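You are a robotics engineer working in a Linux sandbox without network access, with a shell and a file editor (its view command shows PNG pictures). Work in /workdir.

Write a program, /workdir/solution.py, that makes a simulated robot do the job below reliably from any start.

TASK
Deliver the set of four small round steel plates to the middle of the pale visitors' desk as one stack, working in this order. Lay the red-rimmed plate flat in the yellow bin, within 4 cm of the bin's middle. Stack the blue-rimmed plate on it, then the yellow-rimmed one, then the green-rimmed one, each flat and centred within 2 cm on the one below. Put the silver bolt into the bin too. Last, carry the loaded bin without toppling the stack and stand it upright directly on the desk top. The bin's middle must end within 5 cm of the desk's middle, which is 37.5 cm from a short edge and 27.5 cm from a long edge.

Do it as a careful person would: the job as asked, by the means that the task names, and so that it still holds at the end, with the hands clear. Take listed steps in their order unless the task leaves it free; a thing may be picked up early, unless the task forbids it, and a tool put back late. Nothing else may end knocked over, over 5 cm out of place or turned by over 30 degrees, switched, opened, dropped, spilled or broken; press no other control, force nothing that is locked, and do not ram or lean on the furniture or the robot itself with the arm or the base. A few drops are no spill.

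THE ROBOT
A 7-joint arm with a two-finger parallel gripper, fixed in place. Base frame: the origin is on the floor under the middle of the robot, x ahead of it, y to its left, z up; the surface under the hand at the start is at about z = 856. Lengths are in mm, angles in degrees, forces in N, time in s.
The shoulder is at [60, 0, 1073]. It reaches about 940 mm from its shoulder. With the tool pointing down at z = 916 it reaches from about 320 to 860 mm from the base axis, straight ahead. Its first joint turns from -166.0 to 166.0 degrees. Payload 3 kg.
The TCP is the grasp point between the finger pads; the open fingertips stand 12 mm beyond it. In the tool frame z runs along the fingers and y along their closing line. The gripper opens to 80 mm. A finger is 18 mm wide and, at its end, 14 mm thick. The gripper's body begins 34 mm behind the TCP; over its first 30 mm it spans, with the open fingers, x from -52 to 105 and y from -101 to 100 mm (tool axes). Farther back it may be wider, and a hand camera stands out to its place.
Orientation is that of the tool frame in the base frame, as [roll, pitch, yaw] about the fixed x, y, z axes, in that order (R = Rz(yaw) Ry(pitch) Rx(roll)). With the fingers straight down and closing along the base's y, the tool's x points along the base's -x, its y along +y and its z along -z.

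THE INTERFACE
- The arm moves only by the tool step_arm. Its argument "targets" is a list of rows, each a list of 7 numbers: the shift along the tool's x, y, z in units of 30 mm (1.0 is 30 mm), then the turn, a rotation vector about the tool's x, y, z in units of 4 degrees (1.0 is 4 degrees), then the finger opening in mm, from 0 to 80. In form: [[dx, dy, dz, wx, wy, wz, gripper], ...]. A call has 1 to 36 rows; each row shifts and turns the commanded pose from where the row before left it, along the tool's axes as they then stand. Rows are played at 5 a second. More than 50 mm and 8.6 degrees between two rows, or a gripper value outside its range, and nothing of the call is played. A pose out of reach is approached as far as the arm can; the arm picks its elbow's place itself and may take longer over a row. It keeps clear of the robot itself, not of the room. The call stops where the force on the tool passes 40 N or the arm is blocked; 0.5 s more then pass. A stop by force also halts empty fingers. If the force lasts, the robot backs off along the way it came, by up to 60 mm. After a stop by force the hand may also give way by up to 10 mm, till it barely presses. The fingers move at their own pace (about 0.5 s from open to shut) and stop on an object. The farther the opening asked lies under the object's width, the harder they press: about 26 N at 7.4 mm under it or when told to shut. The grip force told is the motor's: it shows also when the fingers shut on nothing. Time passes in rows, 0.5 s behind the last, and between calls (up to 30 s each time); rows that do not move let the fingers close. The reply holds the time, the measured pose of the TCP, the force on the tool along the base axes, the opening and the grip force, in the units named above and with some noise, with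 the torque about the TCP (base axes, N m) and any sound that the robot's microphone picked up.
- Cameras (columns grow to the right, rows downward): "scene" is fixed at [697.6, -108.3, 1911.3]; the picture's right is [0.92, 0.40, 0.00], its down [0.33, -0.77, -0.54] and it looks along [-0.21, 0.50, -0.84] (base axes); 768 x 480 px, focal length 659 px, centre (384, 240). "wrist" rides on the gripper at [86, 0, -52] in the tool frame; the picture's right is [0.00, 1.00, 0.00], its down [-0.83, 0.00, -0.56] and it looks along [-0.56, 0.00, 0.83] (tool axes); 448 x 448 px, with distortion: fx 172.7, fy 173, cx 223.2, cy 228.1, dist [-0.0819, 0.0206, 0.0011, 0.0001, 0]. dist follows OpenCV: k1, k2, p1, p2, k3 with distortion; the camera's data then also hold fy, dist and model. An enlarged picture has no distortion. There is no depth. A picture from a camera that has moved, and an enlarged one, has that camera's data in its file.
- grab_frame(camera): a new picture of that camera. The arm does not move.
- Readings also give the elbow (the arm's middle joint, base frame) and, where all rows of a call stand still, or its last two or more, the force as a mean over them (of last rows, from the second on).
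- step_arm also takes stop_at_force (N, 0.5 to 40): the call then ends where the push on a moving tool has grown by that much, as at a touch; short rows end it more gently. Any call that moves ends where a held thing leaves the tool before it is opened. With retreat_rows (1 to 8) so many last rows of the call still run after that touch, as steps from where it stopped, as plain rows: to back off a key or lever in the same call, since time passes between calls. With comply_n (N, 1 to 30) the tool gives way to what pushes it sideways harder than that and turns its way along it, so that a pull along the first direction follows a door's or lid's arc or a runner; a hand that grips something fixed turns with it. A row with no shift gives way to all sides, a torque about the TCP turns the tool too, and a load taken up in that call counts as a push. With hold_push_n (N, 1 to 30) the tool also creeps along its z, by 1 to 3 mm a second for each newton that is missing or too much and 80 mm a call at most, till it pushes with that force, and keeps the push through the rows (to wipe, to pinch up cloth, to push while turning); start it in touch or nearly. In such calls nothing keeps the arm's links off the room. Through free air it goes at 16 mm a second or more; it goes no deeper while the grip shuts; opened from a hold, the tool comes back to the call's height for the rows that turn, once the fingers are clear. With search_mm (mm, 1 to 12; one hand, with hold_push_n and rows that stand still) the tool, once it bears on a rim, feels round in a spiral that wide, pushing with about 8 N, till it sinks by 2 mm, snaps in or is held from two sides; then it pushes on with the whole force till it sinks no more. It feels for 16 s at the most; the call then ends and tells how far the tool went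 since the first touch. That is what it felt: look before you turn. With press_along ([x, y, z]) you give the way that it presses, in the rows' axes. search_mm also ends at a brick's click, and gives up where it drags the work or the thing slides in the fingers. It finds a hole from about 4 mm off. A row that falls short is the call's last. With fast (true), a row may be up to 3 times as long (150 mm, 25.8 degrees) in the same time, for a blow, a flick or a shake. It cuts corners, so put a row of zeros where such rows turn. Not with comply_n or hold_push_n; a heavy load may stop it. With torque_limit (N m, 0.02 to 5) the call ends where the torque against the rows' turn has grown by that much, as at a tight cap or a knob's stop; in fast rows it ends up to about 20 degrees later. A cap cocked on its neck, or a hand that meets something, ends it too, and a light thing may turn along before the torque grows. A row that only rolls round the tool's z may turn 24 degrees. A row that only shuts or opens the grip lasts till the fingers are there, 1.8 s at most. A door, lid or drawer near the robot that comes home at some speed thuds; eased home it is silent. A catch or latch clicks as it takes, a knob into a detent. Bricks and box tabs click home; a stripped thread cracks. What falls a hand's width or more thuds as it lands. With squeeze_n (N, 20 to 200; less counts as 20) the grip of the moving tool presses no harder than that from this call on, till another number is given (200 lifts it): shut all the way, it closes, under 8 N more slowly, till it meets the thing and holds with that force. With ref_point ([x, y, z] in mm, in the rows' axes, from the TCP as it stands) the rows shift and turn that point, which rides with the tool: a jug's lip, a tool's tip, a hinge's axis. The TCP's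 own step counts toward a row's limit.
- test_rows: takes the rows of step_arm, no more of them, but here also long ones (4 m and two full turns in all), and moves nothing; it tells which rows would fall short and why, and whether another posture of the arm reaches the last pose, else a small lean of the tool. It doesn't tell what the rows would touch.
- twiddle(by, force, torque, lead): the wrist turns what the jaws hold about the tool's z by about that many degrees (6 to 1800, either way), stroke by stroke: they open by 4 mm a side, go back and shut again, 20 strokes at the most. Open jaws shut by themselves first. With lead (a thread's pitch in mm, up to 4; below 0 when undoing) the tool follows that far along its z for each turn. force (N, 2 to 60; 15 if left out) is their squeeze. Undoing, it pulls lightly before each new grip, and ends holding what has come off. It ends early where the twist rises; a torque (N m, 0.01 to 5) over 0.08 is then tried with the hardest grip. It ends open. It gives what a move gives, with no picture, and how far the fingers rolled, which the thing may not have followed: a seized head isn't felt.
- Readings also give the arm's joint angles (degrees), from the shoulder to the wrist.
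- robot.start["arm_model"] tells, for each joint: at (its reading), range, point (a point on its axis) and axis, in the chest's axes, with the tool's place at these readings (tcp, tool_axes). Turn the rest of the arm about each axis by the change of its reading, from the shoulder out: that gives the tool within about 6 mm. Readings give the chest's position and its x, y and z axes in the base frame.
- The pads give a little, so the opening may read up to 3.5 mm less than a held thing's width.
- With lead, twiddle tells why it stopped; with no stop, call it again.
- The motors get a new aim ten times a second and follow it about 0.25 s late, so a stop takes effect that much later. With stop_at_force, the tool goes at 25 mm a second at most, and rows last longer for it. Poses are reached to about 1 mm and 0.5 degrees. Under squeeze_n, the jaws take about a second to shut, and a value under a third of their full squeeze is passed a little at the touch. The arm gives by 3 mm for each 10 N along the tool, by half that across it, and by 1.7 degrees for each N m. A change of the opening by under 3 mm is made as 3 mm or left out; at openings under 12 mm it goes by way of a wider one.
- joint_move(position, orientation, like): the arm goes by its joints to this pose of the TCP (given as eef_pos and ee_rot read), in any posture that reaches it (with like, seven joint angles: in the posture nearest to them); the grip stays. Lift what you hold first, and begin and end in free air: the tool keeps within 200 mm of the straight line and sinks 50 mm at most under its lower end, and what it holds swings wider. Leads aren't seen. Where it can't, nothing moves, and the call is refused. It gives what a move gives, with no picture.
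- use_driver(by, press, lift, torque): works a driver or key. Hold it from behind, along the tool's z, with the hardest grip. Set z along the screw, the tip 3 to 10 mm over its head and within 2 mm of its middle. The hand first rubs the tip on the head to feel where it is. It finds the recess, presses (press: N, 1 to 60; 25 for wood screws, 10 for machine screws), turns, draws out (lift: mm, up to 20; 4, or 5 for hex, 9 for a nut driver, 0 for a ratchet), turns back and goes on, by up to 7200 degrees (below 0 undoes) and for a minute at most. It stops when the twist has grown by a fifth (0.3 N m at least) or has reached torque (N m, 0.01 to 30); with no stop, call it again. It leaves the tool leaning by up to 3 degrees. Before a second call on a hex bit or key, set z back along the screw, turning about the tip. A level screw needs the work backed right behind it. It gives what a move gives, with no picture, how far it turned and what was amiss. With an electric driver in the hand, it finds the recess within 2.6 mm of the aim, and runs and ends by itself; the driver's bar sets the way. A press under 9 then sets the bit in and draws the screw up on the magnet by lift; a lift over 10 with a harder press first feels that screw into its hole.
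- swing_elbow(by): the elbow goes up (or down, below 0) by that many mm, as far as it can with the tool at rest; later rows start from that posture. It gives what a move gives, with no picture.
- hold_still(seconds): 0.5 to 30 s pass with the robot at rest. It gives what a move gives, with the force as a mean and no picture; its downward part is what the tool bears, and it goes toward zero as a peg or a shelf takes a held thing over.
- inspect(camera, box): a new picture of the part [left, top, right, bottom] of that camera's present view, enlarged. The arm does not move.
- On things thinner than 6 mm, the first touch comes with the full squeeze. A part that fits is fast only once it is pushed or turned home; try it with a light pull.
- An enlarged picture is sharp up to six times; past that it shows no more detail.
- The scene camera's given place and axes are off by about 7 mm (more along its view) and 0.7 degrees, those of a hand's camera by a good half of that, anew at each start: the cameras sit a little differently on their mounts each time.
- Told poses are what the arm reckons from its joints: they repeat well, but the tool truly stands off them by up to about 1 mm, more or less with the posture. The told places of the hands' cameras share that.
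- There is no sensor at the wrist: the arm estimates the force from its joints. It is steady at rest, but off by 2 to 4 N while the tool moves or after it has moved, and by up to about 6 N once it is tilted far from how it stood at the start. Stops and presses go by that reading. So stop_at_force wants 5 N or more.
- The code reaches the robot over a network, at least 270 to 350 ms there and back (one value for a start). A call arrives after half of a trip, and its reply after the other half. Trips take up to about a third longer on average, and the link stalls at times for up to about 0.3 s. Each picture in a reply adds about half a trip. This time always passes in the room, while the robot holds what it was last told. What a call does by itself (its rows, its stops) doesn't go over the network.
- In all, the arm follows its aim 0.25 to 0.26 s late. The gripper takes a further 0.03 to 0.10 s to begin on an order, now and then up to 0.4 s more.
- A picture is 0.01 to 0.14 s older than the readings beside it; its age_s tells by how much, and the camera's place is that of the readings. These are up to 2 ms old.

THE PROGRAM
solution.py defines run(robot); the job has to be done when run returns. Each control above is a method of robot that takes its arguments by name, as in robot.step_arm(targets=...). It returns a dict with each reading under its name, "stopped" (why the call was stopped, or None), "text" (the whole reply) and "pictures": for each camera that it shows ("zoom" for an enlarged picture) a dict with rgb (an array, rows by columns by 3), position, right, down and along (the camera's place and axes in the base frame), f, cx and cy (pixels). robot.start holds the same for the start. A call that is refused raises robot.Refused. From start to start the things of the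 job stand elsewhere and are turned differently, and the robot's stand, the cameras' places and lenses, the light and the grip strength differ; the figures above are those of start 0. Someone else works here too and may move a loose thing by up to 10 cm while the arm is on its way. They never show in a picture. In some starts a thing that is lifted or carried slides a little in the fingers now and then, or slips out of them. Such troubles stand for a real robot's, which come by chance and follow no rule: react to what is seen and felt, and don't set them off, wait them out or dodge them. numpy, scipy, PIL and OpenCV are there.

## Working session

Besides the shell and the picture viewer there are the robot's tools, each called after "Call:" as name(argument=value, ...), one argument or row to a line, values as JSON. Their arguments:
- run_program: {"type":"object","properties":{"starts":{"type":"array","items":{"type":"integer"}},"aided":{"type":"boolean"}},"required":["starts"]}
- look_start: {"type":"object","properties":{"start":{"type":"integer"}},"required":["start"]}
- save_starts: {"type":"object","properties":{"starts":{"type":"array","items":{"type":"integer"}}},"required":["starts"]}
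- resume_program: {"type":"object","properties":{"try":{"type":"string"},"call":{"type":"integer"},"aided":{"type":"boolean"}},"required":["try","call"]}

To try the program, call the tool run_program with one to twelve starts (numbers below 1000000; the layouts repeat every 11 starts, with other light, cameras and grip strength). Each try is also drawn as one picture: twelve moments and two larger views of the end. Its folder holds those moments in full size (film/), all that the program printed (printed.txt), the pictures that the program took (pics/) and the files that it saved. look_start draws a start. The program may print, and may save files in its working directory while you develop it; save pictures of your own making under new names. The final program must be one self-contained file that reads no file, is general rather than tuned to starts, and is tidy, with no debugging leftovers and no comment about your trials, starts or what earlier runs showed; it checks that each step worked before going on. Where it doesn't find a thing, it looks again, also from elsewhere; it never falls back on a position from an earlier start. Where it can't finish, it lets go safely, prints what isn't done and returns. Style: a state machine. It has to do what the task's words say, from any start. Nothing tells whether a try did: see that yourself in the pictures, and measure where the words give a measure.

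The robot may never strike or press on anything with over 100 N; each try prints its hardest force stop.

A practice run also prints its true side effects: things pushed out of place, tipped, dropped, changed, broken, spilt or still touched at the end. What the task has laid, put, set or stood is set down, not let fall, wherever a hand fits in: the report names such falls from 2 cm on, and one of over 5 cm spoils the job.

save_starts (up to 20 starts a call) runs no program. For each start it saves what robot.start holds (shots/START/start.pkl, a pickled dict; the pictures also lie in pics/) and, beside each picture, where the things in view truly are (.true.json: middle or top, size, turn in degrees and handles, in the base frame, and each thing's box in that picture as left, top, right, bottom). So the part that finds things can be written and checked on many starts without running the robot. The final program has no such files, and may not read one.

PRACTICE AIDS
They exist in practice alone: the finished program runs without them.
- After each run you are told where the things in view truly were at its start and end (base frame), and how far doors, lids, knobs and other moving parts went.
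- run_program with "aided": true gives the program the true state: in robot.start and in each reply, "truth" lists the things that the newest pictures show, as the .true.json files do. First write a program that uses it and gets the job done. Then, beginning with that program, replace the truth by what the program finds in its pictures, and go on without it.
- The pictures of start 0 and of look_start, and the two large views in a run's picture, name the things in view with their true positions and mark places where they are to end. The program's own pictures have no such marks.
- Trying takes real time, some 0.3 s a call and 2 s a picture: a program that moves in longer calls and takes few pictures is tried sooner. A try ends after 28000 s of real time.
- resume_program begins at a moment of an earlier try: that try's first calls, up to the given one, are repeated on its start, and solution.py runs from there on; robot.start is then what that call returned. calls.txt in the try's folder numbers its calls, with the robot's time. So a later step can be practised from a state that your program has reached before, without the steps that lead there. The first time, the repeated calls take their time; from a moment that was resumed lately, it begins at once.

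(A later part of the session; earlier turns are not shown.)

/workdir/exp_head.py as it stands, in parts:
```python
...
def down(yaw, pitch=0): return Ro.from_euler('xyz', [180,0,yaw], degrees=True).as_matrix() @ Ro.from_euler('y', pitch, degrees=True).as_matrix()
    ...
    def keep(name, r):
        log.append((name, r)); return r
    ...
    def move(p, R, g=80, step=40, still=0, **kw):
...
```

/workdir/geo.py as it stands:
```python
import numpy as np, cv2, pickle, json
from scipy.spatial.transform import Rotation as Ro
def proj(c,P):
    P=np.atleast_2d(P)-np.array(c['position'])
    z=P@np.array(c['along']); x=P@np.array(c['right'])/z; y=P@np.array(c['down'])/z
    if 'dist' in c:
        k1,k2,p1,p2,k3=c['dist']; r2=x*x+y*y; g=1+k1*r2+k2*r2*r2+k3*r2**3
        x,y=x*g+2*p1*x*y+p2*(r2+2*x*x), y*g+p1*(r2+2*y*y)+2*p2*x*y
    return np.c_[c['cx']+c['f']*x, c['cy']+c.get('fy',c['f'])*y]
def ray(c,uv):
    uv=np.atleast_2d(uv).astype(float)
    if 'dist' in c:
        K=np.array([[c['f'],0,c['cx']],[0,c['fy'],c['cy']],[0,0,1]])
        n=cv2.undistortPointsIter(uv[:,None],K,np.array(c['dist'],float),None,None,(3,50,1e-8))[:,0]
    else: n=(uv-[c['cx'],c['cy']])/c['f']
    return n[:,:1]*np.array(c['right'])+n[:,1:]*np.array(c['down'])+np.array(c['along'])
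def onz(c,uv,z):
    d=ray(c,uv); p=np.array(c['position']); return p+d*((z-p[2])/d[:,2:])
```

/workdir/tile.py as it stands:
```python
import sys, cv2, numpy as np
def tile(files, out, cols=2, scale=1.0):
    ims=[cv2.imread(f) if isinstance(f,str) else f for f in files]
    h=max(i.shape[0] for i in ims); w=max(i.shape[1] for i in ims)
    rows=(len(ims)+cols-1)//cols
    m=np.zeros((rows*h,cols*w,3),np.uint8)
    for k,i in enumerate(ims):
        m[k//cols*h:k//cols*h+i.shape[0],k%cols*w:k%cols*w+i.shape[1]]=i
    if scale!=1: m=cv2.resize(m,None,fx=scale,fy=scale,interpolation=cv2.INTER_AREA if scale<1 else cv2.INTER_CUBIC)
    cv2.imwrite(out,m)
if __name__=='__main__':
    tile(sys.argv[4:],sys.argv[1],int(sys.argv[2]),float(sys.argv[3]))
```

```bash
cd /workdir && cut -c1-200 runs/004_start0/printed.txt | sed -n 1,80p | paste - - | sed -E 's/bin \(.*//; s/err.*F /F /' ; P=runs/004_start0/pics; ls $P; python3 tile.py /tmp/a.png 3 1 $P/*zoom.png
```

```text
2.5 to [ 496.  282. 1050.] F [0.3, 1.1, -0.5] [-0.21, 0.08, -0.22] gap 80.0 0.1  	      disc ([496.0, 282.0, 862.0], 0, 147.0) 
4.9 to [496. 282. 885.] F [0.6, -0.7, 0.8] [-0.04, 0.27, -0.06] gap 70.1 0.1  	      disc ([496.0, 282.0, 862.0], 0, 147.0) 
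6.0 to [496. 282. 877.] F [-0.4, 0.3, 2.0] [-0.09, 0.05, -0.1] gap 70.1 0.0  	      disc ([496.0, 282.0, 862.0], 0, 147.0) 
7.8 to [496. 282. 877.] F [-0.5, 0.4, 2.0] [-0.06, 0.01, -0.1] gap 38.1 26.4  	      disc ([496.0, 282.0, 862.0], 0, 148.0) 
9.6 to [496. 282. 887.] F [0.2, 0.1, -2.3] [-0.05, 0.14, -0.01] gap 38.1 26.0  	      disc ([496.0, 282.0, 872.0], 0, 148.0) 
10.8 to [496. 282. 877.] F [0.9, 0.0, 2.5] [-0.04, 0.26, -0.07] gap 38.1 26.0  	      disc ([495.0, 281.0, 862.0], 0, 148.0) 
12.1 to [496. 282. 877.] F [0.7, 0.0, 2.5] [-0.06, 0.23, -0.07] gap 70.1 0.0  	      disc ([495.0, 281.0, 862.0], 0, 148.0) 
13.2 to [496. 282. 875.] F [1.7, 0.5, 1.0] [-0.03, 0.29, -0.13] gap 70.1 0.0  	      disc ([495.0, 281.0, 862.0], 0, 148.0) 
14.7 to [496. 282. 875.] F [1.4, 0.5, 0.9] [-0.01, 0.26, -0.12] gap 38.1 25.9  	      disc ([495.0, 281.0, 862.0], 0, 148.0) 
16.5 to [496. 282. 885.] F [0.8, 1.1, -1.2] [-0.13, 0.22, -0.2] gap 38.1 26.0  	      disc ([496.0, 281.0, 872.0], 0, 148.0) 
17.7 to [496. 282. 875.] F [-0.6, 0.6, 1.0] [-0.03, -0.11, -0.17] gap 38.1 25.5  	      disc ([496.0, 281.0, 863.0], 0, 148.0) 
19.0 to [496. 282. 875.] F [-0.4, 1.0, 2.1] [-0.06, -0.03, -0.14] gap 70.1 0.0  	      disc ([495.0, 281.0, 862.0], 0, 148.0) 
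20.1 to [496. 282. 873.] F [-0.3, 0.6, 2.9] [-0.07, 0.01, -0.11] gap 70.1 0.0  	      disc ([495.0, 281.0, 862.0], 0, 148.0) 
21.5 to [496. 282. 873.] F [-0.8, -0.8, 3.6] [-0.07, -0.05, -0.15] gap 38.1 25.9  	      disc ([496.0, 281.0, 862.0], 0, 148.0) 
23.3 to [496. 282. 883.] F [0.9, 0.6, -0.9] [-0.03, 0.19, -0.22] gap 38.1 26.0  	      disc ([496.0, 281.0, 870.0], 0, 149.0) 
24.6 to [496. 282. 873.] F [0.1, -0.6, 3.3] [-0.02, 0.09, -0.17] gap 38.1 26.2  	      disc ([496.0, 281.0, 862.0], 0, 149.0) 
25.9 to [496. 282. 873.] F [-0.4, 1.5, -0.1] [-0.09, -0.07, -0.14] gap 70.1 0.0  	      disc ([496.0, 281.0, 862.0], 0, 149.0) 
26.9 to [496. 282. 871.] F [0.3, 0.4, 1.4] [0.0, 0.09, -0.23] gap 70.1 0.0  	      disc ([496.0, 281.0, 862.0], 0, 149.0) 
28.8 to [496. 282. 871.] F [0.3, 0.3, 1.5] [0.03, 0.11, -0.23] gap 51.5 26.0  	      disc ([495.0, 281.0, 862.0], 0, 149.0) 
30.5 to [496. 282. 881.] F [0.5, 0.3, -2.3] [-0.07, 0.13, -0.11] gap 51.5 26.3  	      disc ([495.0, 281.0, 872.0], 0, 149.0) 
31.8 to [496. 282. 871.] F [0.1, 1.0, -0.5] [-0.03, 0.11, -0.25] gap 51.5 25.2  	      disc ([495.0, 281.0, 862.0], 0, 149.0) 
33.1 to [496. 282. 871.] F [0.1, 0.9, 0.4] [-0.05, 0.09, -0.24] gap 69.4 0.0  	      disc ([495.0, 281.0, 862.0], 0, 149.0) 
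34.1 to [496. 282. 869.] F [-0.6, 1.2, 1.3] [-0.06, 0.05, -0.19] gap 69.4 0.1  	      disc ([495.0, 281.0, 862.0], 0, 149.0) 
35.9 to [496. 282. 869.] F [-0.9, 1.4, 1.3] [-0.06, 0.03, -0.2] gap 51.8 25.4  	      disc ([495.0, 281.0, 862.0], 0, 149.0) 
37.7 to [496. 282. 879.] F [0.1, 1.6, -0.2] [-0.12, -0.02, -0.24] gap 51.8 26.2  	      disc ([496.0, 282.0, 872.0], 0, 149.0) 
39.0 to [496. 282. 869.] F [1.0, 0.0, 1.2] [0.11, 0.08, -0.08] gap 51.8 26.1  	      disc ([496.0, 282.0, 862.0], 0, 149.0) 
40.4 to [496. 282. 869.] F [0.9, 0.0, 2.0] [0.11, 0.09, -0.07] gap 69.8 0.0  	      disc ([496.0, 282.0, 862.0], 0, 149.0) 
42.0 to [ 496.  282. 1000.] F [0.8, -1.1, -0.5] [0.08, 0.23, -0.09] gap 69.8 0.0  	      disc ([496.0, 282.0, 862.0], 0, 149.0) 
45.4 to [ 689.2  351.2 1000. ] F [-1.0, -0.8, 1.6] [0.12, -0.05, -0.18] gap 0.0 20.2  	      disc ([496.0, 282.0, 862.0], 0, 149.0) 
50.2 to [689.2 351.2 930. ] F [-0.4, 0.0, 2.6] [0.03, 0.15, -0.2] gap 0.0 20.1  	      disc ([496.0, 282.0, 862.0], 0, 149.0) 
52.5 to [689.2 351.2 910. ] F [0.2, 0.2, 1.8] [-0.01, 0.11, -0.2] gap 0.0 20.6  	      disc ([496.0, 282.0, 862.0], 0, 149.0) 
54.3 to [689.2 351.2 900. ] F [0.6, -0.8, 2.8] [0.16, 0.06, -0.13] gap 0.0 20.7  	      disc ([496.0, 282.0, 862.0], 0, 149.0) 
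56.0 to [689.2 351.2 897. ] F [1.1, 1.8, 1.6] [-0.21, 0.18, -0.19] gap 0.0 20.8  	      disc ([496.0, 282.0, 862.0], 0, 149.0) 
57.7 to [689.2 351.2 894. ] F [0.9, 0.9, 0.5] [-0.12, 0.21, -0.21] gap 0.0 19.6  	      disc ([496.0, 282.0, 862.0], 0, 149.0) 
59.4 to [689.2 351.2 892. ] F [0.9, 0.8, 1.5] [-0.1, 0.16, -0.11] gap 0.0 20.3  	      disc ([496.0, 282.0, 862.0], 0, 149.0) 
61.4 to [689.2 351.2 892. ] F [0.9, 0.8, 1.4] [-0.1, 0.17, -0.09] gap 19.8 0.1  	      disc ([496.0, 282.0, 862.0], 0, 149.0) 
63.1 to [689.2 351.2 892. ] F [0.9, 0.8, 1.4] [-0.08, 0.17, -0.09] gap 30.1 0.1  	      disc ([496.0, 282.0, 862.0], 0, 149.0) 
65.0 to [689.2 351.2 892. ] F [1.0, 0.8, 1.4] [-0.1, 0.17, -0.11] gap 40.0 0.1  	      disc ([496.0, 282.0, 862.0], 0, 149.0) 
66.6 to [689.2 351.2 892. ] F [0.9, 0.8, 1.4] [-0.1, 0.17, -0.09] gap 49.9 0.0  	      disc ([496.0, 282.0, 862.0], 0, 149.0) 
68.5 to [689.2 351.2 892. ] F [1.0, 0.8, 1.5] [-0.13, 0.17, -0.1] gap 60.2 0.0  	      disc ([496.0, 282.0, 862.0], 0, 149.0) 
000_scene.json
000_scene.png
000_wrist.json
000_wrist.png
002_wrist.json
002_wrist.png
007_zoom.json
007_zoom.png
014_zoom.json
014_zoom.png
021_zoom.json
021_zoom.png
029_zoom.json
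029_zoom.png
036_zoom.json
036_zoom.png
044_wrist.json
044_wrist.png
060_zoom.json
060_zoom.png
```

View /tmp/a.png

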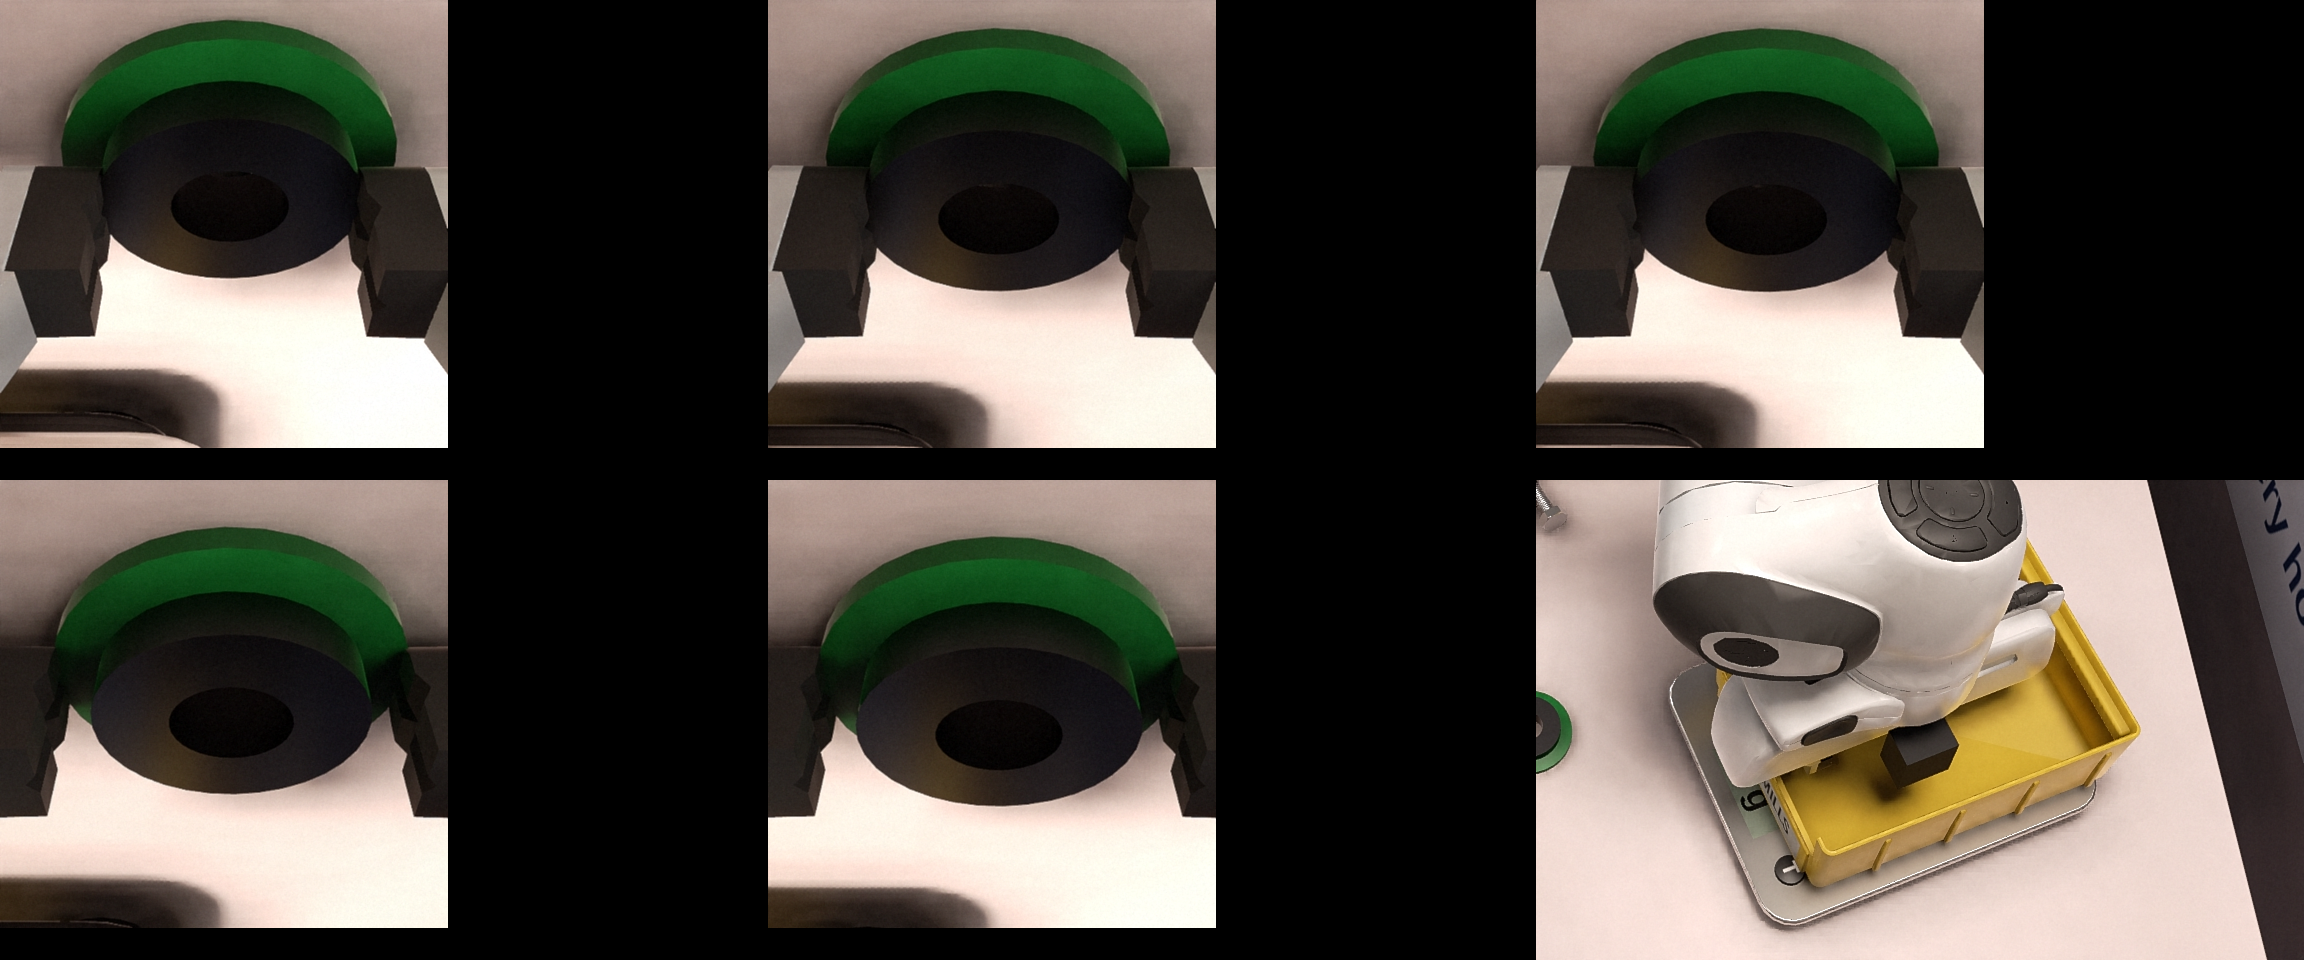

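```bash
cd /workdir && cat exp_head.py - > solution.py <<'EOF'
def body(robot, st, keep, move):
    B = np.array([709., 371])
    T = B - 25*v - 12*u
    for k, (P, yaw) in enumerate([((349, 530), 303), ((515, 582), 200), ((413, 246), 180), ((496, 282), 135)]):
        move([*st['p'][:2], 1060], st['R'], 70)
        move([*P, 1060], down(yaw), 70)
        keep('w', robot.grab_frame(camera='wrist'))
        move([*P, 890], down(yaw), 62)
        move([*P, 876], down(yaw), 62, step=7)
        move([*P, 876], down(yaw), 0)
        move([*P, 985], down(yaw), 0, step=20)
        move([*T, 985], down(yaw if k else 260), 0, step=25)
        move([*T, 985], down(135), 0, step=25)
        keep('w', robot.grab_frame(camera='wrist'))
        move([*T, 906 + 12*k], down(135), 0, step=15)
        move([*T, 899.5 + 12*k], down(135), 0, step=1.5, still=2)
        move(st['p'], st['R'], 50)
        move([*T, 1000], down(135), 50, step=20)
        move([*(B - 170*v), 1000], down(225))
        keep('z', robot.inspect(camera='wrist', box=[144, 184, 304, 344]))
    P = (431, 438)
    move([*P, 1000], down(142), 50)
    keep('w', robot.grab_frame(camera='wrist'))
    move([*P, 870], down(142), 40, step=15)
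    move([*P, 870], down(142), 0)
    keep('z', robot.inspect(camera='wrist', box=[144, 224, 304, 384]))
    move([*P, 990], down(142), 0, step=20)
    T = B + 25*v
    move([*T, 990], down(135), 0)
    keep('w', robot.grab_frame(camera='wrist'))
EOF
```

```text
(no output)
```

Call:
run_program(
  starts=[0],
  aided=true,
)

```text
start 0: the program ran to its end; ended at 130 s after 72 calls; force stops 0; side effects: bolt is still touched; picture: runs/005_start0/film.png
truly, at the start (base frame, mm): stop disc middle [349.0, 530.0, 862.0], turned -151.0 degrees; mill bin top [709.0, 371.0, 879.0], turned -45.0 degrees; stop disc middle [515.0, 582.0, 862.0], turned -4.0 degrees; stop disc middle [413.0, 246.0, 862.0], turned -5.0 degrees; stop disc middle [496.0, 282.0, 862.0], turned 147.0 degrees; bolt middle [431.0, 438.0, 865.0], turned 142.0 degrees; worn end mill bin middle [709.0, 371.0, 910.0], turned -45.0 degrees; visitor counter top [537.0, 519.0, 856.0], turned -64.0 degrees; potted plant middle [282.0, 633.0, 933.0], turned -45.0 degrees; bowl of dried flowers middle [325.0, 771.0, 911.0], turned -45.0 degrees
truly, at the end (base frame, mm): stop disc middle [683.0, 362.0, 884.0], turned 38.0 degrees; mill bin top [709.0, 371.0, 878.0], turned -45.0 degrees; stop disc middle [684.0, 363.0, 896.0], turned -69.0 degrees; stop disc middle [683.0, 364.0, 908.0], turned -50.0 degrees; stop disc middle [683.0, 363.0, 920.0], turned 148.0 degrees; bolt middle [728.0, 389.0, 984.0], turned 134.0 degrees; worn end mill bin middle [709.0, 371.0, 909.0], turned -45.0 degrees; visitor counter top [537.0, 519.0, 856.0], turned -64.0 degrees; bench scale middle [696.0, 358.0, 865.0], turned -45.0 degrees; bench scale tare button middle [674.0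, 258.0, 873.0], slid to 2.0 (shut 0.0, open 2.0); leaflet box middle [575.0, 780.0, 886.0], turned -64.0 degrees
truly, parts that move: bench scale tare button slides from 0 (shut) to 2 (open) mm: 0.2 at the start, 0.2 to 2 on the way, 2 at the end
) bin ([708.0, 371.0, 909.0], 0, -45.0) tare ([674.0, 258.0, 873.0], 1.8, None)
107.0 to [682.8 361.8 942. ] err [0.1 1.  0.5] [-0.1 -0.1  0. ] F [-0.5, 0.8, 0.4] [-0.14, 0.03, -0.23] gap 38.1 26.1  
      disc ([683.0, 363.0, 928.0], 0, 148.0) bin ([708.0, 371.0, 909.0], 0, -45.0) tare ([674.0, 258.0, 873.0], 1.8, None)
109.3 to [682.8 361.8 935.5] err [-0.   1.   0.5] [-0.1 -0.1  0. ] F [-0.3, -0.6, 1.7] [0.13, 0.02, -0.17] gap 38.1 25.8  
      disc ([683.0, 363.0, 921.0], 0, 148.0) bin ([708.0, 371.0, 909.0], 0, -45.0) tare ([674.0, 258.0, 873.0], 1.8, None)
110.6 to [682.8 361.8 935.5] err [0.1 1.  0.7] [-0.1 -0.1  0. ] F [-0.2, -0.6, 2.6] [0.14, 0.01, -0.17] gap 50.2 0.0  
      disc ([683.0, 363.0, 920.0], 0, 148.0) bin ([709.0, 371.0, 909.0], 0, -45.0) tare ([674.0, 258.0, 873.0], 2.0, None)
112.2 to [ 682.8  361.8 1000. ] err [-0.3  0.8  0.4] [-0.1 -0.1  0. ] F [1.1, 0.7, 0.2] [-0.09, 0.24, -0.11] gap 50.2 0.0  
      disc ([683.0, 363.0, 920.0], 0, 148.0) bin ([709.0, 371.0, 909.0], 0, -45.0) tare ([674.0, 258.0, 873.0], 2.0, None)
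115.6 to [ 588.8  250.8 1000. ] err [-0.4  1.1  0.8] [-0.2 -0.2  0.1] F [-0.2, 0.4, 0.6] [-0.11, 0.11, -0.1] gap 80.0 0.0  
      disc ([683.0, 363.0, 920.0], 0, 148.0) bin ([709.0, 371.0, 909.0], 0, -45.0) tare ([674.0, 258.0, 873.0], 2.0, None)
119.2 to [ 431.  438. 1000.] err [0.  1.5 0.4] [-0.4  0.  -0.4] F [1.3, 0.1, 0.6] [-0.18, 0.18, -0.11] gap 49.9 0.0  
      disc ([683.0, 363.0, 920.0], 0, 148.0) bin ([709.0, 371.0, 909.0], 0, -45.0) tare ([674.0, 258.0, 873.0], 2.0, None)
122.4 to [431. 438. 870.] err [0.3 1.3 1.3] [-0.2  0.  -0.1] F [1.3, 0.1, 0.9] [-0.01, 0.09, -0.09] gap 40.0 0.0  
      disc ([683.0, 362.0, 884.0], 0, 38.0) bin ([709.0, 371.0, 909.0], 0, -45.0) tare ([674.0, 258.0, 873.0], 2.0, None)
123.6 to [431. 438. 870.] err [0.3 1.2 1.1] [-0.2  0.  -0.1] F [1.4, -0.1, 1.0] [0.0, 0.16, -0.08] gap 8.6 25.9  
      disc ([683.0, 362.0, 884.0], 0, 38.0) bin ([709.0, 371.0, 909.0], 0, -45.0) tare ([674.0, 258.0, 873.0], 2.0, None)
126.2 to [431. 438. 990.] err [-0.2  1.5  0.7] [-0.3  0.1 -0.1] F [0.1, 0.9, -0.9] [-0.11, 0.07, -0.14] gap 8.6 25.8  
      disc ([683.0, 363.0, 920.0], 0, 148.0) bin ([709.0, 371.0, 909.0], 0, -45.0) tare ([674.0, 258.0, 873.0], 2.0, None)
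128.8 to [726.7 388.7 990. ] err [0.1 0.7 0.4] [ 0.   0.1 -0.1] F [0.8, 0.2, -0.2] [-0.1, 0.3, -0.2] gap 8.6 26.4  
      disc ([683.0, 363.0, 920.0], 0, 148.0) bin ([709.0, 371.0, 909.0], 0, -45.0) tare ([674.0, 258.0, 873.0], 2.0, None)
```

```bash
cd /workdir && grep -o "tare.*" runs/005_start0/printed.txt | uniq -c; P=runs/005_start0/pics; python3 tile.py /tmp/a.png 4 1 $P/*zoom.png $(ls $P/*wrist.png | tail -7)
```

```text
      2 tare None
      7 tare ([674.0, 258.0, 875.0], 0.2, None)
      1 tare ([674.0, 258.0, 874.0], 0.5, None)
     13 tare ([674.0, 258.0, 874.0], 0.8, None)
     13 tare ([674.0, 258.0, 874.0], 1.4, None)
     13 tare ([674.0, 258.0, 873.0], 1.8, None)
      8 tare ([674.0, 258.0, 873.0], 2.0, None)
```

View /tmp/a.png

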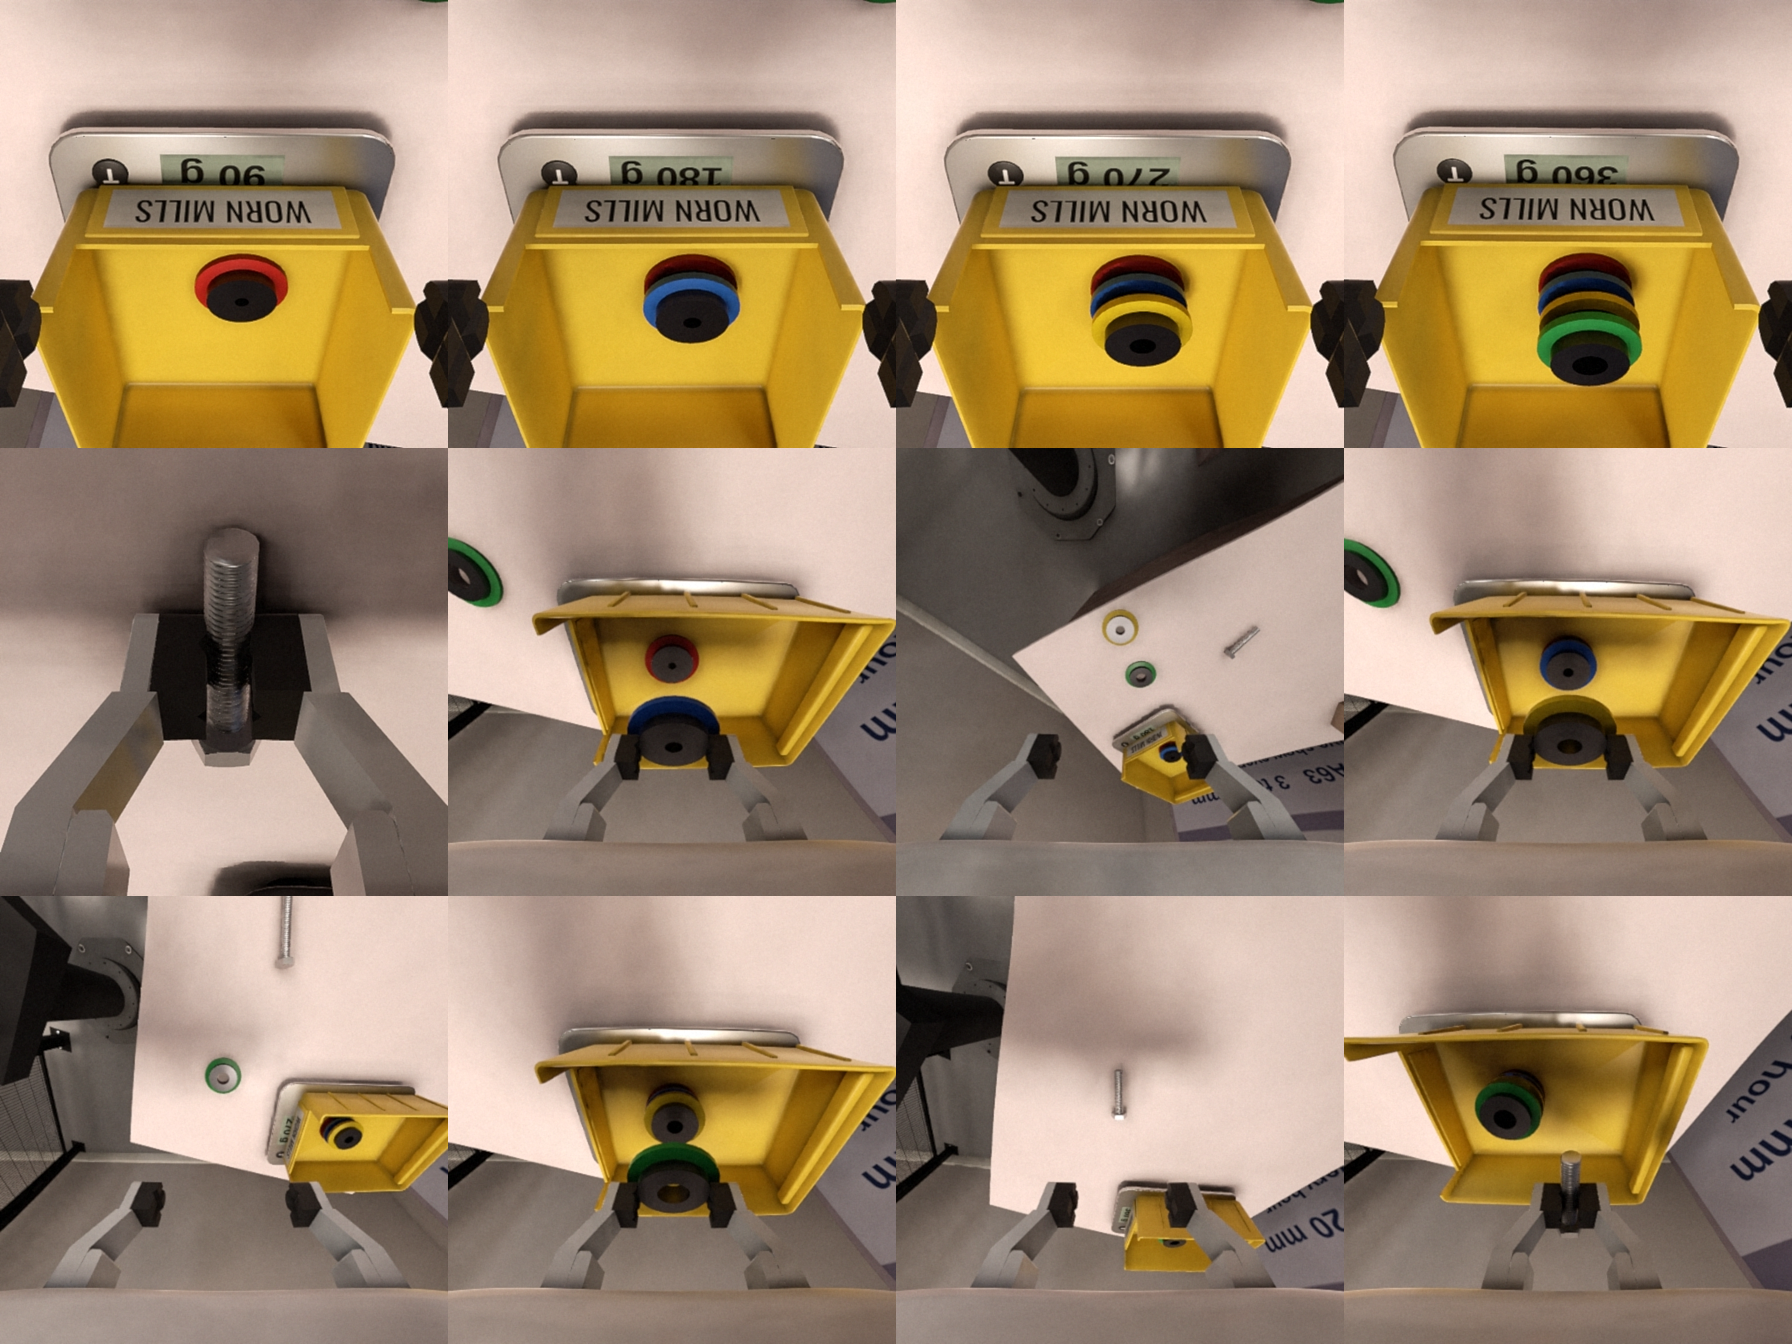

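```bash
cd /workdir && cat exp_head.py - > solution.py <<'EOF'
def body(robot, st, keep, move):
    import geo_stub
EOF
cat exp_head.py - > solution.py <<'EOF'
def body(robot, st, keep, move):
    c = robot.start['pictures']['scene']
    p = np.array([520., 260, 1080])
    d = p + [0, 0, 45] - c['position']; d /= np.linalg.norm(d)
    z = np.array([0, 0, -1.]); z -= d * (z @ d); z /= np.linalg.norm(z)
    def shot(g):
        r = move(st['p'], st['R'], g, still=3)
        q = p - 50 * z - c['position']; uu = c['cx'] + c['f'] * (q @ c['right']) / (q @ c['along']); vv = c['cy'] + c['f'] * (q @ c['down']) / (q @ c['along'])
        s = keep('z', robot.inspect(camera='scene', box=[int(uu - 110), int(vv - 69), int(uu + 110), int(vv + 69)]))
        s['pose'] = (st['p'], st['R'])
    move(p, down(200))
    R = np.c_[np.cross(d, z), d, z]
    print(Ro.from_matrix(R).as_euler('xyz', degrees=True))
    move(p, R); shot(80)
    R = np.c_[-d, np.cross(z, -d), z]
    move(p, R); shot(80); shot(20)
    move([600, 140, 1060], down(225))
    keep('w', robot.grab_frame(camera='wrist'))
EOF
```

```text
(no output)
```

Call:
run_program(
  starts=[8],
  aided=true,
)

```text
start 8: the program ran to its end; ended at 18 s after 11 calls; force stops 0; side effects: none; picture: runs/006_start8/film.png
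truly, at the start (base frame, mm): stop disc middle [515.0, 320.0, 862.0], turned -85.0 degrees; mill bin top [756.0, 253.0, 879.0], turned -45.0 degrees; stop disc middle [612.0, 561.0, 862.0], turned -145.0 degrees; stop disc middle [401.0, 248.0, 862.0], turned -24.0 degrees; stop disc middle [581.0, 172.0, 862.0], turned -78.0 degrees; bolt middle [707.0, 567.0, 865.0], turned 153.0 degrees; worn end mill bin middle [756.0, 253.0, 910.0], turned -45.0 degrees; visitor counter top [537.0, 448.0, 856.0], turned -64.0 degrees; potted plant middle [329.0, 515.0, 933.0], turned -45.0 degrees
truly, at the end (base frame, mm): stop disc middle [515.0, 320.0, 862.0], turned -85.0 degrees; mill bin top [756.0, 253.0, 879.0], turned -45.0 degrees; stop disc middle [612.0, 561.0, 862.0], turned -145.0 degrees; stop disc middle [401.0, 248.0, 862.0], turned -24.0 degrees; stop disc middle [581.0, 172.0, 862.0], turned -78.0 degrees; bolt middle [707.0, 567.0, 865.0], turned 153.0 degrees; worn end mill bin middle [756.0, 253.0, 910.0], turned -45.0 degrees; visitor counter top [537.0, 448.0, 856.0], turned -64.0 degrees; bench scale tare button middle [721.0, 140.0, 875.0], slid to 0.2 (shut 0.0, open 2.0); bench scale middle [743.0, 240.0, 865.0], turned -45.0 degrees
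truly, parts that move: bench scale tare button slides from 0 (shut) to 2 (open) mm: 0.2 at the start, 0.2 to 0.2 on the way, 0.2 at the end
2.5 to [ 520.  260. 1080.] err [-0.2 -0.5 -0.2] [-0.2  0.   0.1] F [-1.4, -0.4, 0.6] [-0.04, -0.21, 0.08] gap 80.0 0.1  
      disc ([515.0, 320.0, 862.0], 0, -85.0) bin ([756.0, 253.0, 910.0], 1, -45.0) tare ([721.0, 140.0, 875.0], 0.2, None)
[-1.49717041e+02  1.27222187e-14 -1.59475514e+02]
4.2 to [ 520.  260. 1080.] err [0.  0.1 0.3] [-0.2  0.1  0.1] F [-1.7, 0.4, 1.2] [0.02, -0.22, 0.17] gap 80.0 0.0  
      disc ([515.0, 320.0, 862.0], 0, -85.0) bin ([756.0, 253.0, 910.0], 1, -45.0) tare ([721.0, 140.0, 875.0], 0.2, None)
5.8 to [ 520.  260. 1080.] err [0.2 0.1 0.2] [-0.1  0.2  0.1] F [-1.8, 0.7, 0.7] [-0.01, -0.31, 0.17] gap 80.0 0.0  
      disc ([515.0, 320.0, 862.0], 0, -85.0) bin ([756.0, 253.0, 910.0], 1, -45.0) tare ([721.0, 140.0, 875.0], 0.2, None)
9.6 to [ 520.  260. 1080.] err [-0.4 -0.6 -0.3] [-0.1 -0.1  0.2] F [-2.0, 0.8, 0.6] [-0.04, -0.12, 0.12] gap 80.0 0.2  
      disc ([515.0, 320.0, 862.0], 0, -85.0) bin ([756.0, 253.0, 910.0], 1, -45.0) tare ([721.0, 140.0, 875.0], 0.2, None)
11.2 to [ 520.  260. 1080.] err [-0.4 -0.6 -0.3] [-0.  -0.3  0. ] F [-2.1, 0.6, 0.7] [-0.01, -0.1, 0.11] gap 80.0 0.1  
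      disc ([515.0, 320.0, 862.0], 0, -85.0) bin ([756.0, 253.0, 910.0], 1, -45.0) tare ([721.0, 140.0, 875.0], 0.2, None)
13.7 to [ 520.  260. 1080.] err [-0.3 -0.6 -0.2] [-0.1  0.2  0. ] F [-0.5, 1.5, -0.9] [-0.26, -0.08, 0.1] gap 19.8 0.0  
      disc ([515.0, 320.0, 862.0], 0, -85.0) bin ([756.0, 253.0, 910.0], 1, -45.0) tare ([721.0, 140.0, 875.0], 0.2, None)
16.9 to [ 600.  140. 1060.] err [-0.6  0.1  0.2] [ 0.1 -0.  -0.4] F [-0.1, 1.5, -0.1] [0.02, 0.07, 0.02] gap 79.7 0.1  
      disc ([581.0, 172.0, 862.0], 0, -78.0) bin ([756.0, 253.0, 910.0], 1, -45.0) tare ([721.0, 140.0, 875.0], 0.2, None)
```

```bash
cd /workdir && python3 - <<'EOF'
from geo import *
log=pickle.load(open('runs/006_start8/log.pkl','rb'))
out=[]
for k,(n,r) in enumerate(log[:3]):
    c=r['pictures']['zoom']; p,R=r['pose']
    ax=0 if k==0 else 1
    a,z=np.meshgrid(np.arange(-130,130,1/3),np.arange(-160,30,1/3))
    P=p+a[...,None]*R[:,ax]+z[...,None]*R[:,2]
    uv=proj(c,P.reshape(-1,3)).reshape(*a.shape,2).astype(np.float32)
    im=cv2.remap(c['rgb'][:,:,::-1],uv[...,0],uv[...,1],cv2.INTER_CUBIC)
    im=np.ascontiguousarray(im)
    for x in range(-120,130,20):
        cv2.line(im,((x+130)*3,0),((x+130)*3,im.shape[0]),(255,0,0) if x==0 else (255,200,100),1); cv2.putText(im,str(x),((x+130)*3+2,12),0,.4,(0,0,255))
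    for x in range(-160,30,20):
        cv2.line(im,(0,(x+160)*3),(im.shape[1],(x+160)*3),(255,0,0) if x==0 else (255,200,100),1); cv2.putText(im,str(x),(2,(x+160)*3-2),0,.4,(0,0,255))
    out.append(im)
from tile import tile
tile(out,'/tmp/a.png',2)
EOF
```

```text
(no output)
```

View /tmp/a.png

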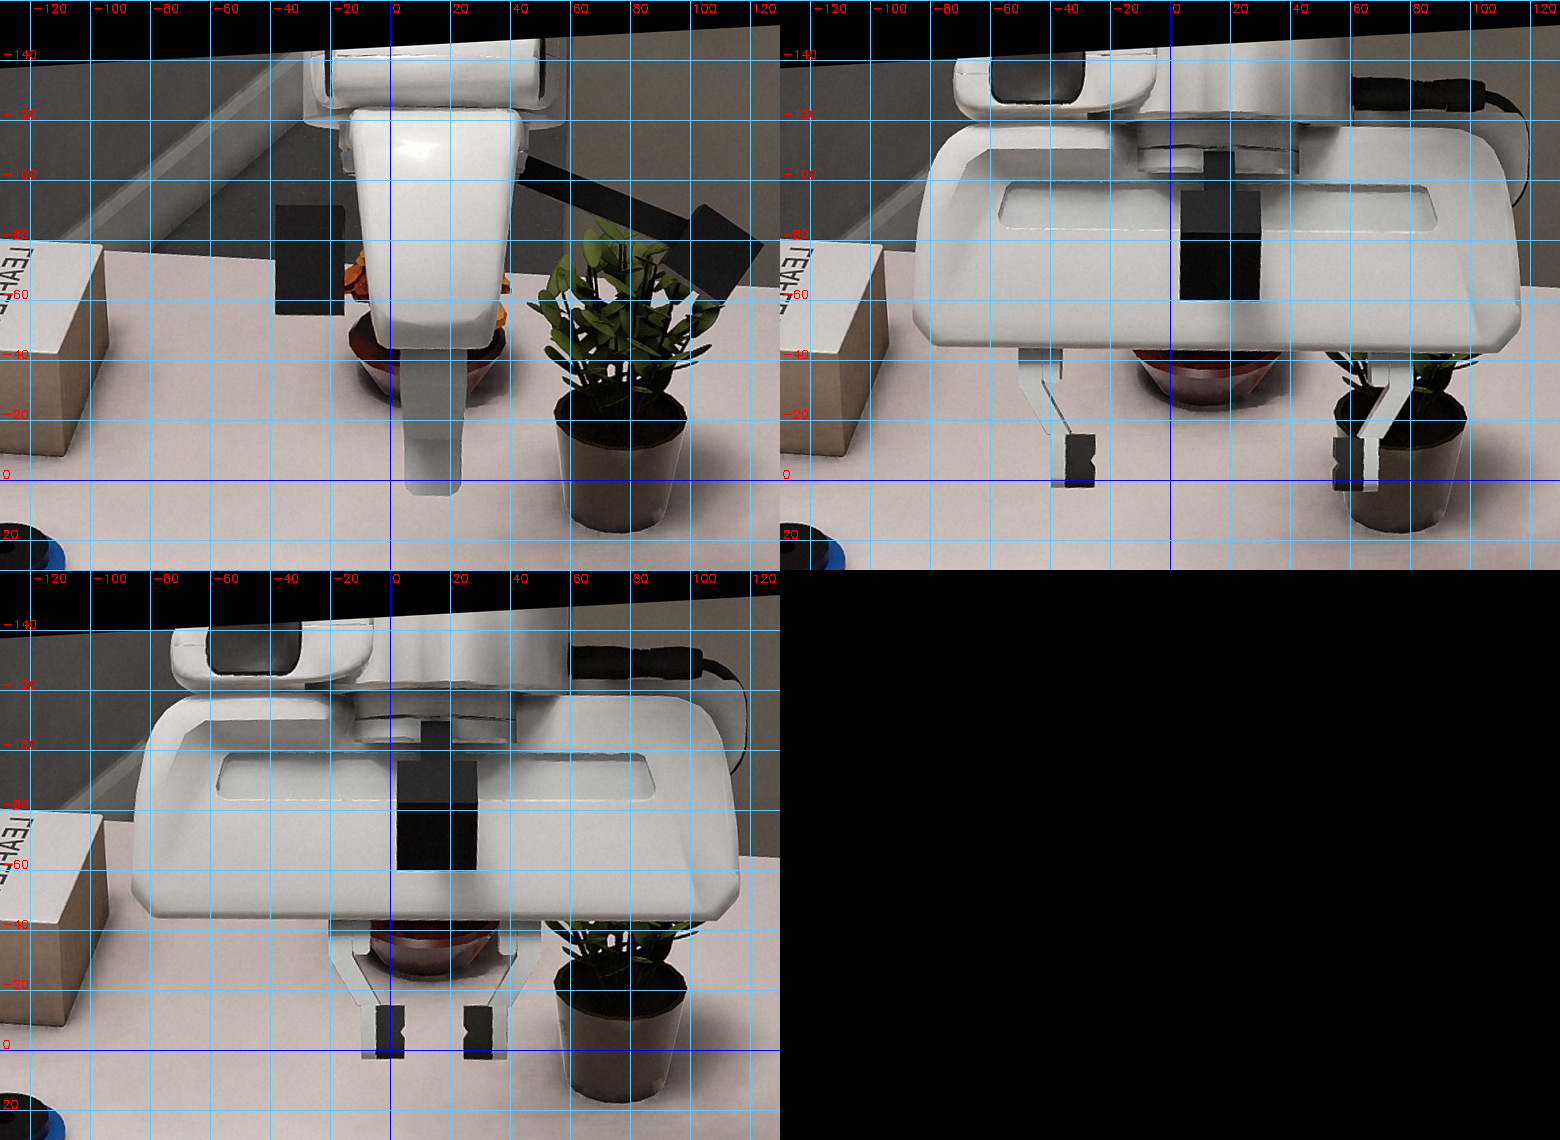

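```bash
cd /workdir && tail -3 runs/005_start0/calls.txt; cat exp_head.py - > solution.py <<'EOF'
def body(robot, st, keep, move):
    B = np.array([709., 371])
    T = B - 56*v + 28*u
    move([*T, 1000], down(225), 0)
    move([*T, 1000], down(315), 0)
    keep('w', robot.grab_frame(camera='wrist'))
    move([*T, 905], down(315), 0, step=15)
    move([*T, 896], down(315), 0, step=2, still=2)
    move(st['p'], st['R'], 16)
    move([*T, 1010], down(315), 16, step=15)
    keep('w', robot.grab_frame(camera='wrist'))
    G = B - 18*v - 70*u
    move([*G, 1010], down(225), 24)
    keep('w', robot.grab_frame(camera='wrist'))
    move([*G, 950], down(225), 24, step=15)
    move([*G, 930], down(225), 24, step=5, still=2)
    keep('w', robot.grab_frame(camera='wrist'))
    move([*G, 930], down(225), 0, still=3)
    for z in (934, 938, 944, 950, 960, 970):
        move([*G, z], down(225), 0, step=2, still=3)
    keep('w', robot.grab_frame(camera='wrist'))
    keep('z', robot.inspect(camera='scene', box=[400, 265, 620, 440]))
    robot.hold_still(seconds=10)
    move([*G, 970], down(225), 0, step=2, still=3)
    G2 = G + np.array([537., 519]) - B
    move([*G2, 970], down(225), 0, step=10, still=3)
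    keep('w', robot.grab_frame(camera='wrist'))
EOF
```

```text
70 126.2 s step_arm
71 128.8 s step_arm
72 129.2 s grab_frame
```

Call:
resume_program(
  try="005_start0",
  call=72,
  aided=true,
)

```text
start 0: the program ran to its end; ended at 188 s after 26 calls; force stops 0; side effects: mill bin is still touched; picture: runs/007_start0/film.png
truly, at the start (base frame, mm): stop disc middle [349.0, 530.0, 862.0], turned -151.0 degrees; mill bin top [709.0, 371.0, 879.0], turned -45.0 degrees; stop disc middle [515.0, 582.0, 862.0], turned -4.0 degrees; stop disc middle [413.0, 246.0, 862.0], turned -5.0 degrees; stop disc middle [496.0, 282.0, 862.0], turned 147.0 degrees; bolt middle [431.0, 438.0, 865.0], turned 142.0 degrees; worn end mill bin middle [709.0, 371.0, 910.0], turned -45.0 degrees; visitor counter top [537.0, 519.0, 856.0], turned -64.0 degrees; potted plant middle [282.0, 633.0, 933.0], turned -45.0 degrees; bowl of dried flowers middle [325.0, 771.0, 911.0], turned -45.0 degrees
truly, at the end (base frame, mm): stop disc middle [512.0, 510.0, 920.0], turned 39.0 degrees; mill bin top [537.0, 519.0, 913.0], turned -45.0 degrees; stop disc middle [513.0, 512.0, 932.0], turned -69.0 degrees; stop disc middle [513.0, 513.0, 944.0], turned -51.0 degrees; stop disc middle [513.0, 512.0, 956.0], turned 147.0 degrees; bolt middle [520.0, 459.0, 920.0], turned -46.0 degrees; worn end mill bin middle [539.0, 518.0, 944.0], turned -45.0 degrees; potted plant middle [282.0, 633.0, 933.0], turned -45.0 degrees; leaflet box middle [575.0, 780.0, 886.0], turned -64.0 degrees; bowl of dried flowers middle [325.0, 771.0, 911.0], turned -45.0 degrees; bench scale middle [696.0, 358.0, 865.0], turned -45.0 degrees; bench scale tare button middle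 [674.0, 258.0, 875.0], slid to -0.0 (shut 0.0, open 2.0)
truly, parts that move: bench scale tare button slides from 0 (shut) to 2 (open) mm: 0.2 at the start, -0 to 2 on the way, -0 at the end
.0, 371.0, 909.0], 0, -45.0) tare ([674.0, 258.0, 873.0], 2.0, None)
152.8 to [646.8 407.8 930. ] err [0.3 0.1 0.1] [ 0.1 -0.1  0.3] F [0.5, 1.7, 1.1] [-0.13, 0.05, -0.06] gap 23.7 0.0  
      disc ([683.0, 366.0, 920.0], 0, 146.0) bin ([709.0, 371.0, 909.0], 0, -45.0) tare ([674.0, 258.0, 873.0], 2.0, None)
155.2 to [646.8 407.8 930. ] err [0.2 0.3 0.4] [-0.4 -0.6  0.3] F [-0.2, 1.2, 1.8] [-0.4, -0.11, -0.08] gap 3.2 25.9  
      disc ([685.0, 364.0, 920.0], 0, 147.0) bin ([711.0, 369.0, 909.0], 0, -45.0) tare ([674.0, 258.0, 873.0], 2.0, None)
157.1 to [646.8 407.8 934. ] err [ 0.8 -0.1 -1. ] [-0.4 -0.5  0.3] F [1.3, -0.2, -1.1] [-0.34, -0.12, -0.08] gap 2.9 26.2  
      disc ([685.0, 364.0, 922.0], 1, 147.0) bin ([711.0, 369.0, 910.0], 1, -45.0) tare ([674.0, 258.0, 873.0], 1.9, None)
159.0 to [646.8 407.8 938. ] err [ 0.2  0.8 -0.8] [0.1 0.1 0.3] F [-0.6, 0.4, -4.1] [-0.1, 0.01, -0.02] gap 2.9 26.1  
      disc ([684.0, 365.0, 924.0], 3, 147.0) bin ([710.0, 370.0, 912.0], 3, -45.0) tare ([674.0, 258.0, 874.0], 1.1, None)
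161.0 to [646.8 407.8 944. ] err [ 0.   0.3 -2.5] [0.5 0.5 0.3] F [1.6, 0.1, -6.2] [0.29, 0.38, -0.2] gap 2.9 26.1  
      disc ([684.0, 365.0, 927.0], 4, 147.0) bin ([709.0, 370.0, 915.0], 4, -45.0) tare ([674.0, 258.0, 875.0], -0.0, None)
163.1 to [646.8 407.8 950. ] err [-0.2  0.2 -0.5] [0.2 0.1 0.3] F [-1.2, 1.2, -5.9] [0.13, 0.27, -0.26] gap 2.9 26.0  
      disc ([684.0, 365.0, 935.0], 4, 147.0) bin ([709.0, 370.0, 923.0], 4, -45.0) tare ([674.0, 258.0, 875.0], -0.0, None)
165.5 to [646.8 407.8 960. ] err [ 0.6  0.3 -0.9] [0.2 0.1 0.3] F [-0.1, 0.9, -5.9] [0.29, 0.49, -0.07] gap 2.9 25.6  
      disc ([685.0, 365.0, 945.0], 4, 147.0) bin ([710.0, 370.0, 933.0], 4, -45.0) tare ([674.0, 258.0, 875.0], -0.0, None)
168.0 to [646.8 407.8 970. ] err [ 0.1  0.7 -0.3] [0.2 0.1 0.3] F [-0.6, 0.1, -6.5] [0.27, 0.15, -0.2] gap 2.9 26.2  
      disc ([684.0, 365.0, 956.0], 4, 147.0) bin ([709.0, 370.0, 944.0], 4, -45.0) tare ([674.0, 258.0, 875.0], -0.0, None)
181.6 to [646.8 407.8 970. ] err [ 0.1  0.7 -0.4] [0.2 0.1 0.3] F [-0.7, 0.1, -6.6] [0.27, 0.12, -0.21] gap 2.9 25.9  
      disc ([684.0, 365.0, 956.0], 4, 147.0) bin ([709.0, 370.0, 944.0], 4, -45.0) tare ([674.0, 258.0, 875.0], -0.0, None)
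187.6 to [474.8 555.8 970. ] err [ 1.3  0.1 -0.3] [-0.1 -0.   0.2] F [-0.3, -0.1, -6.5] [0.16, 0.35, -0.04] gap 2.9 25.9  
      disc ([513.0, 512.0, 956.0], 4, 147.0) bin ([539.0, 518.0, 944.0], 4, -45.0) tare ([674.0, 258.0, 875.0], -0.0, None)
```

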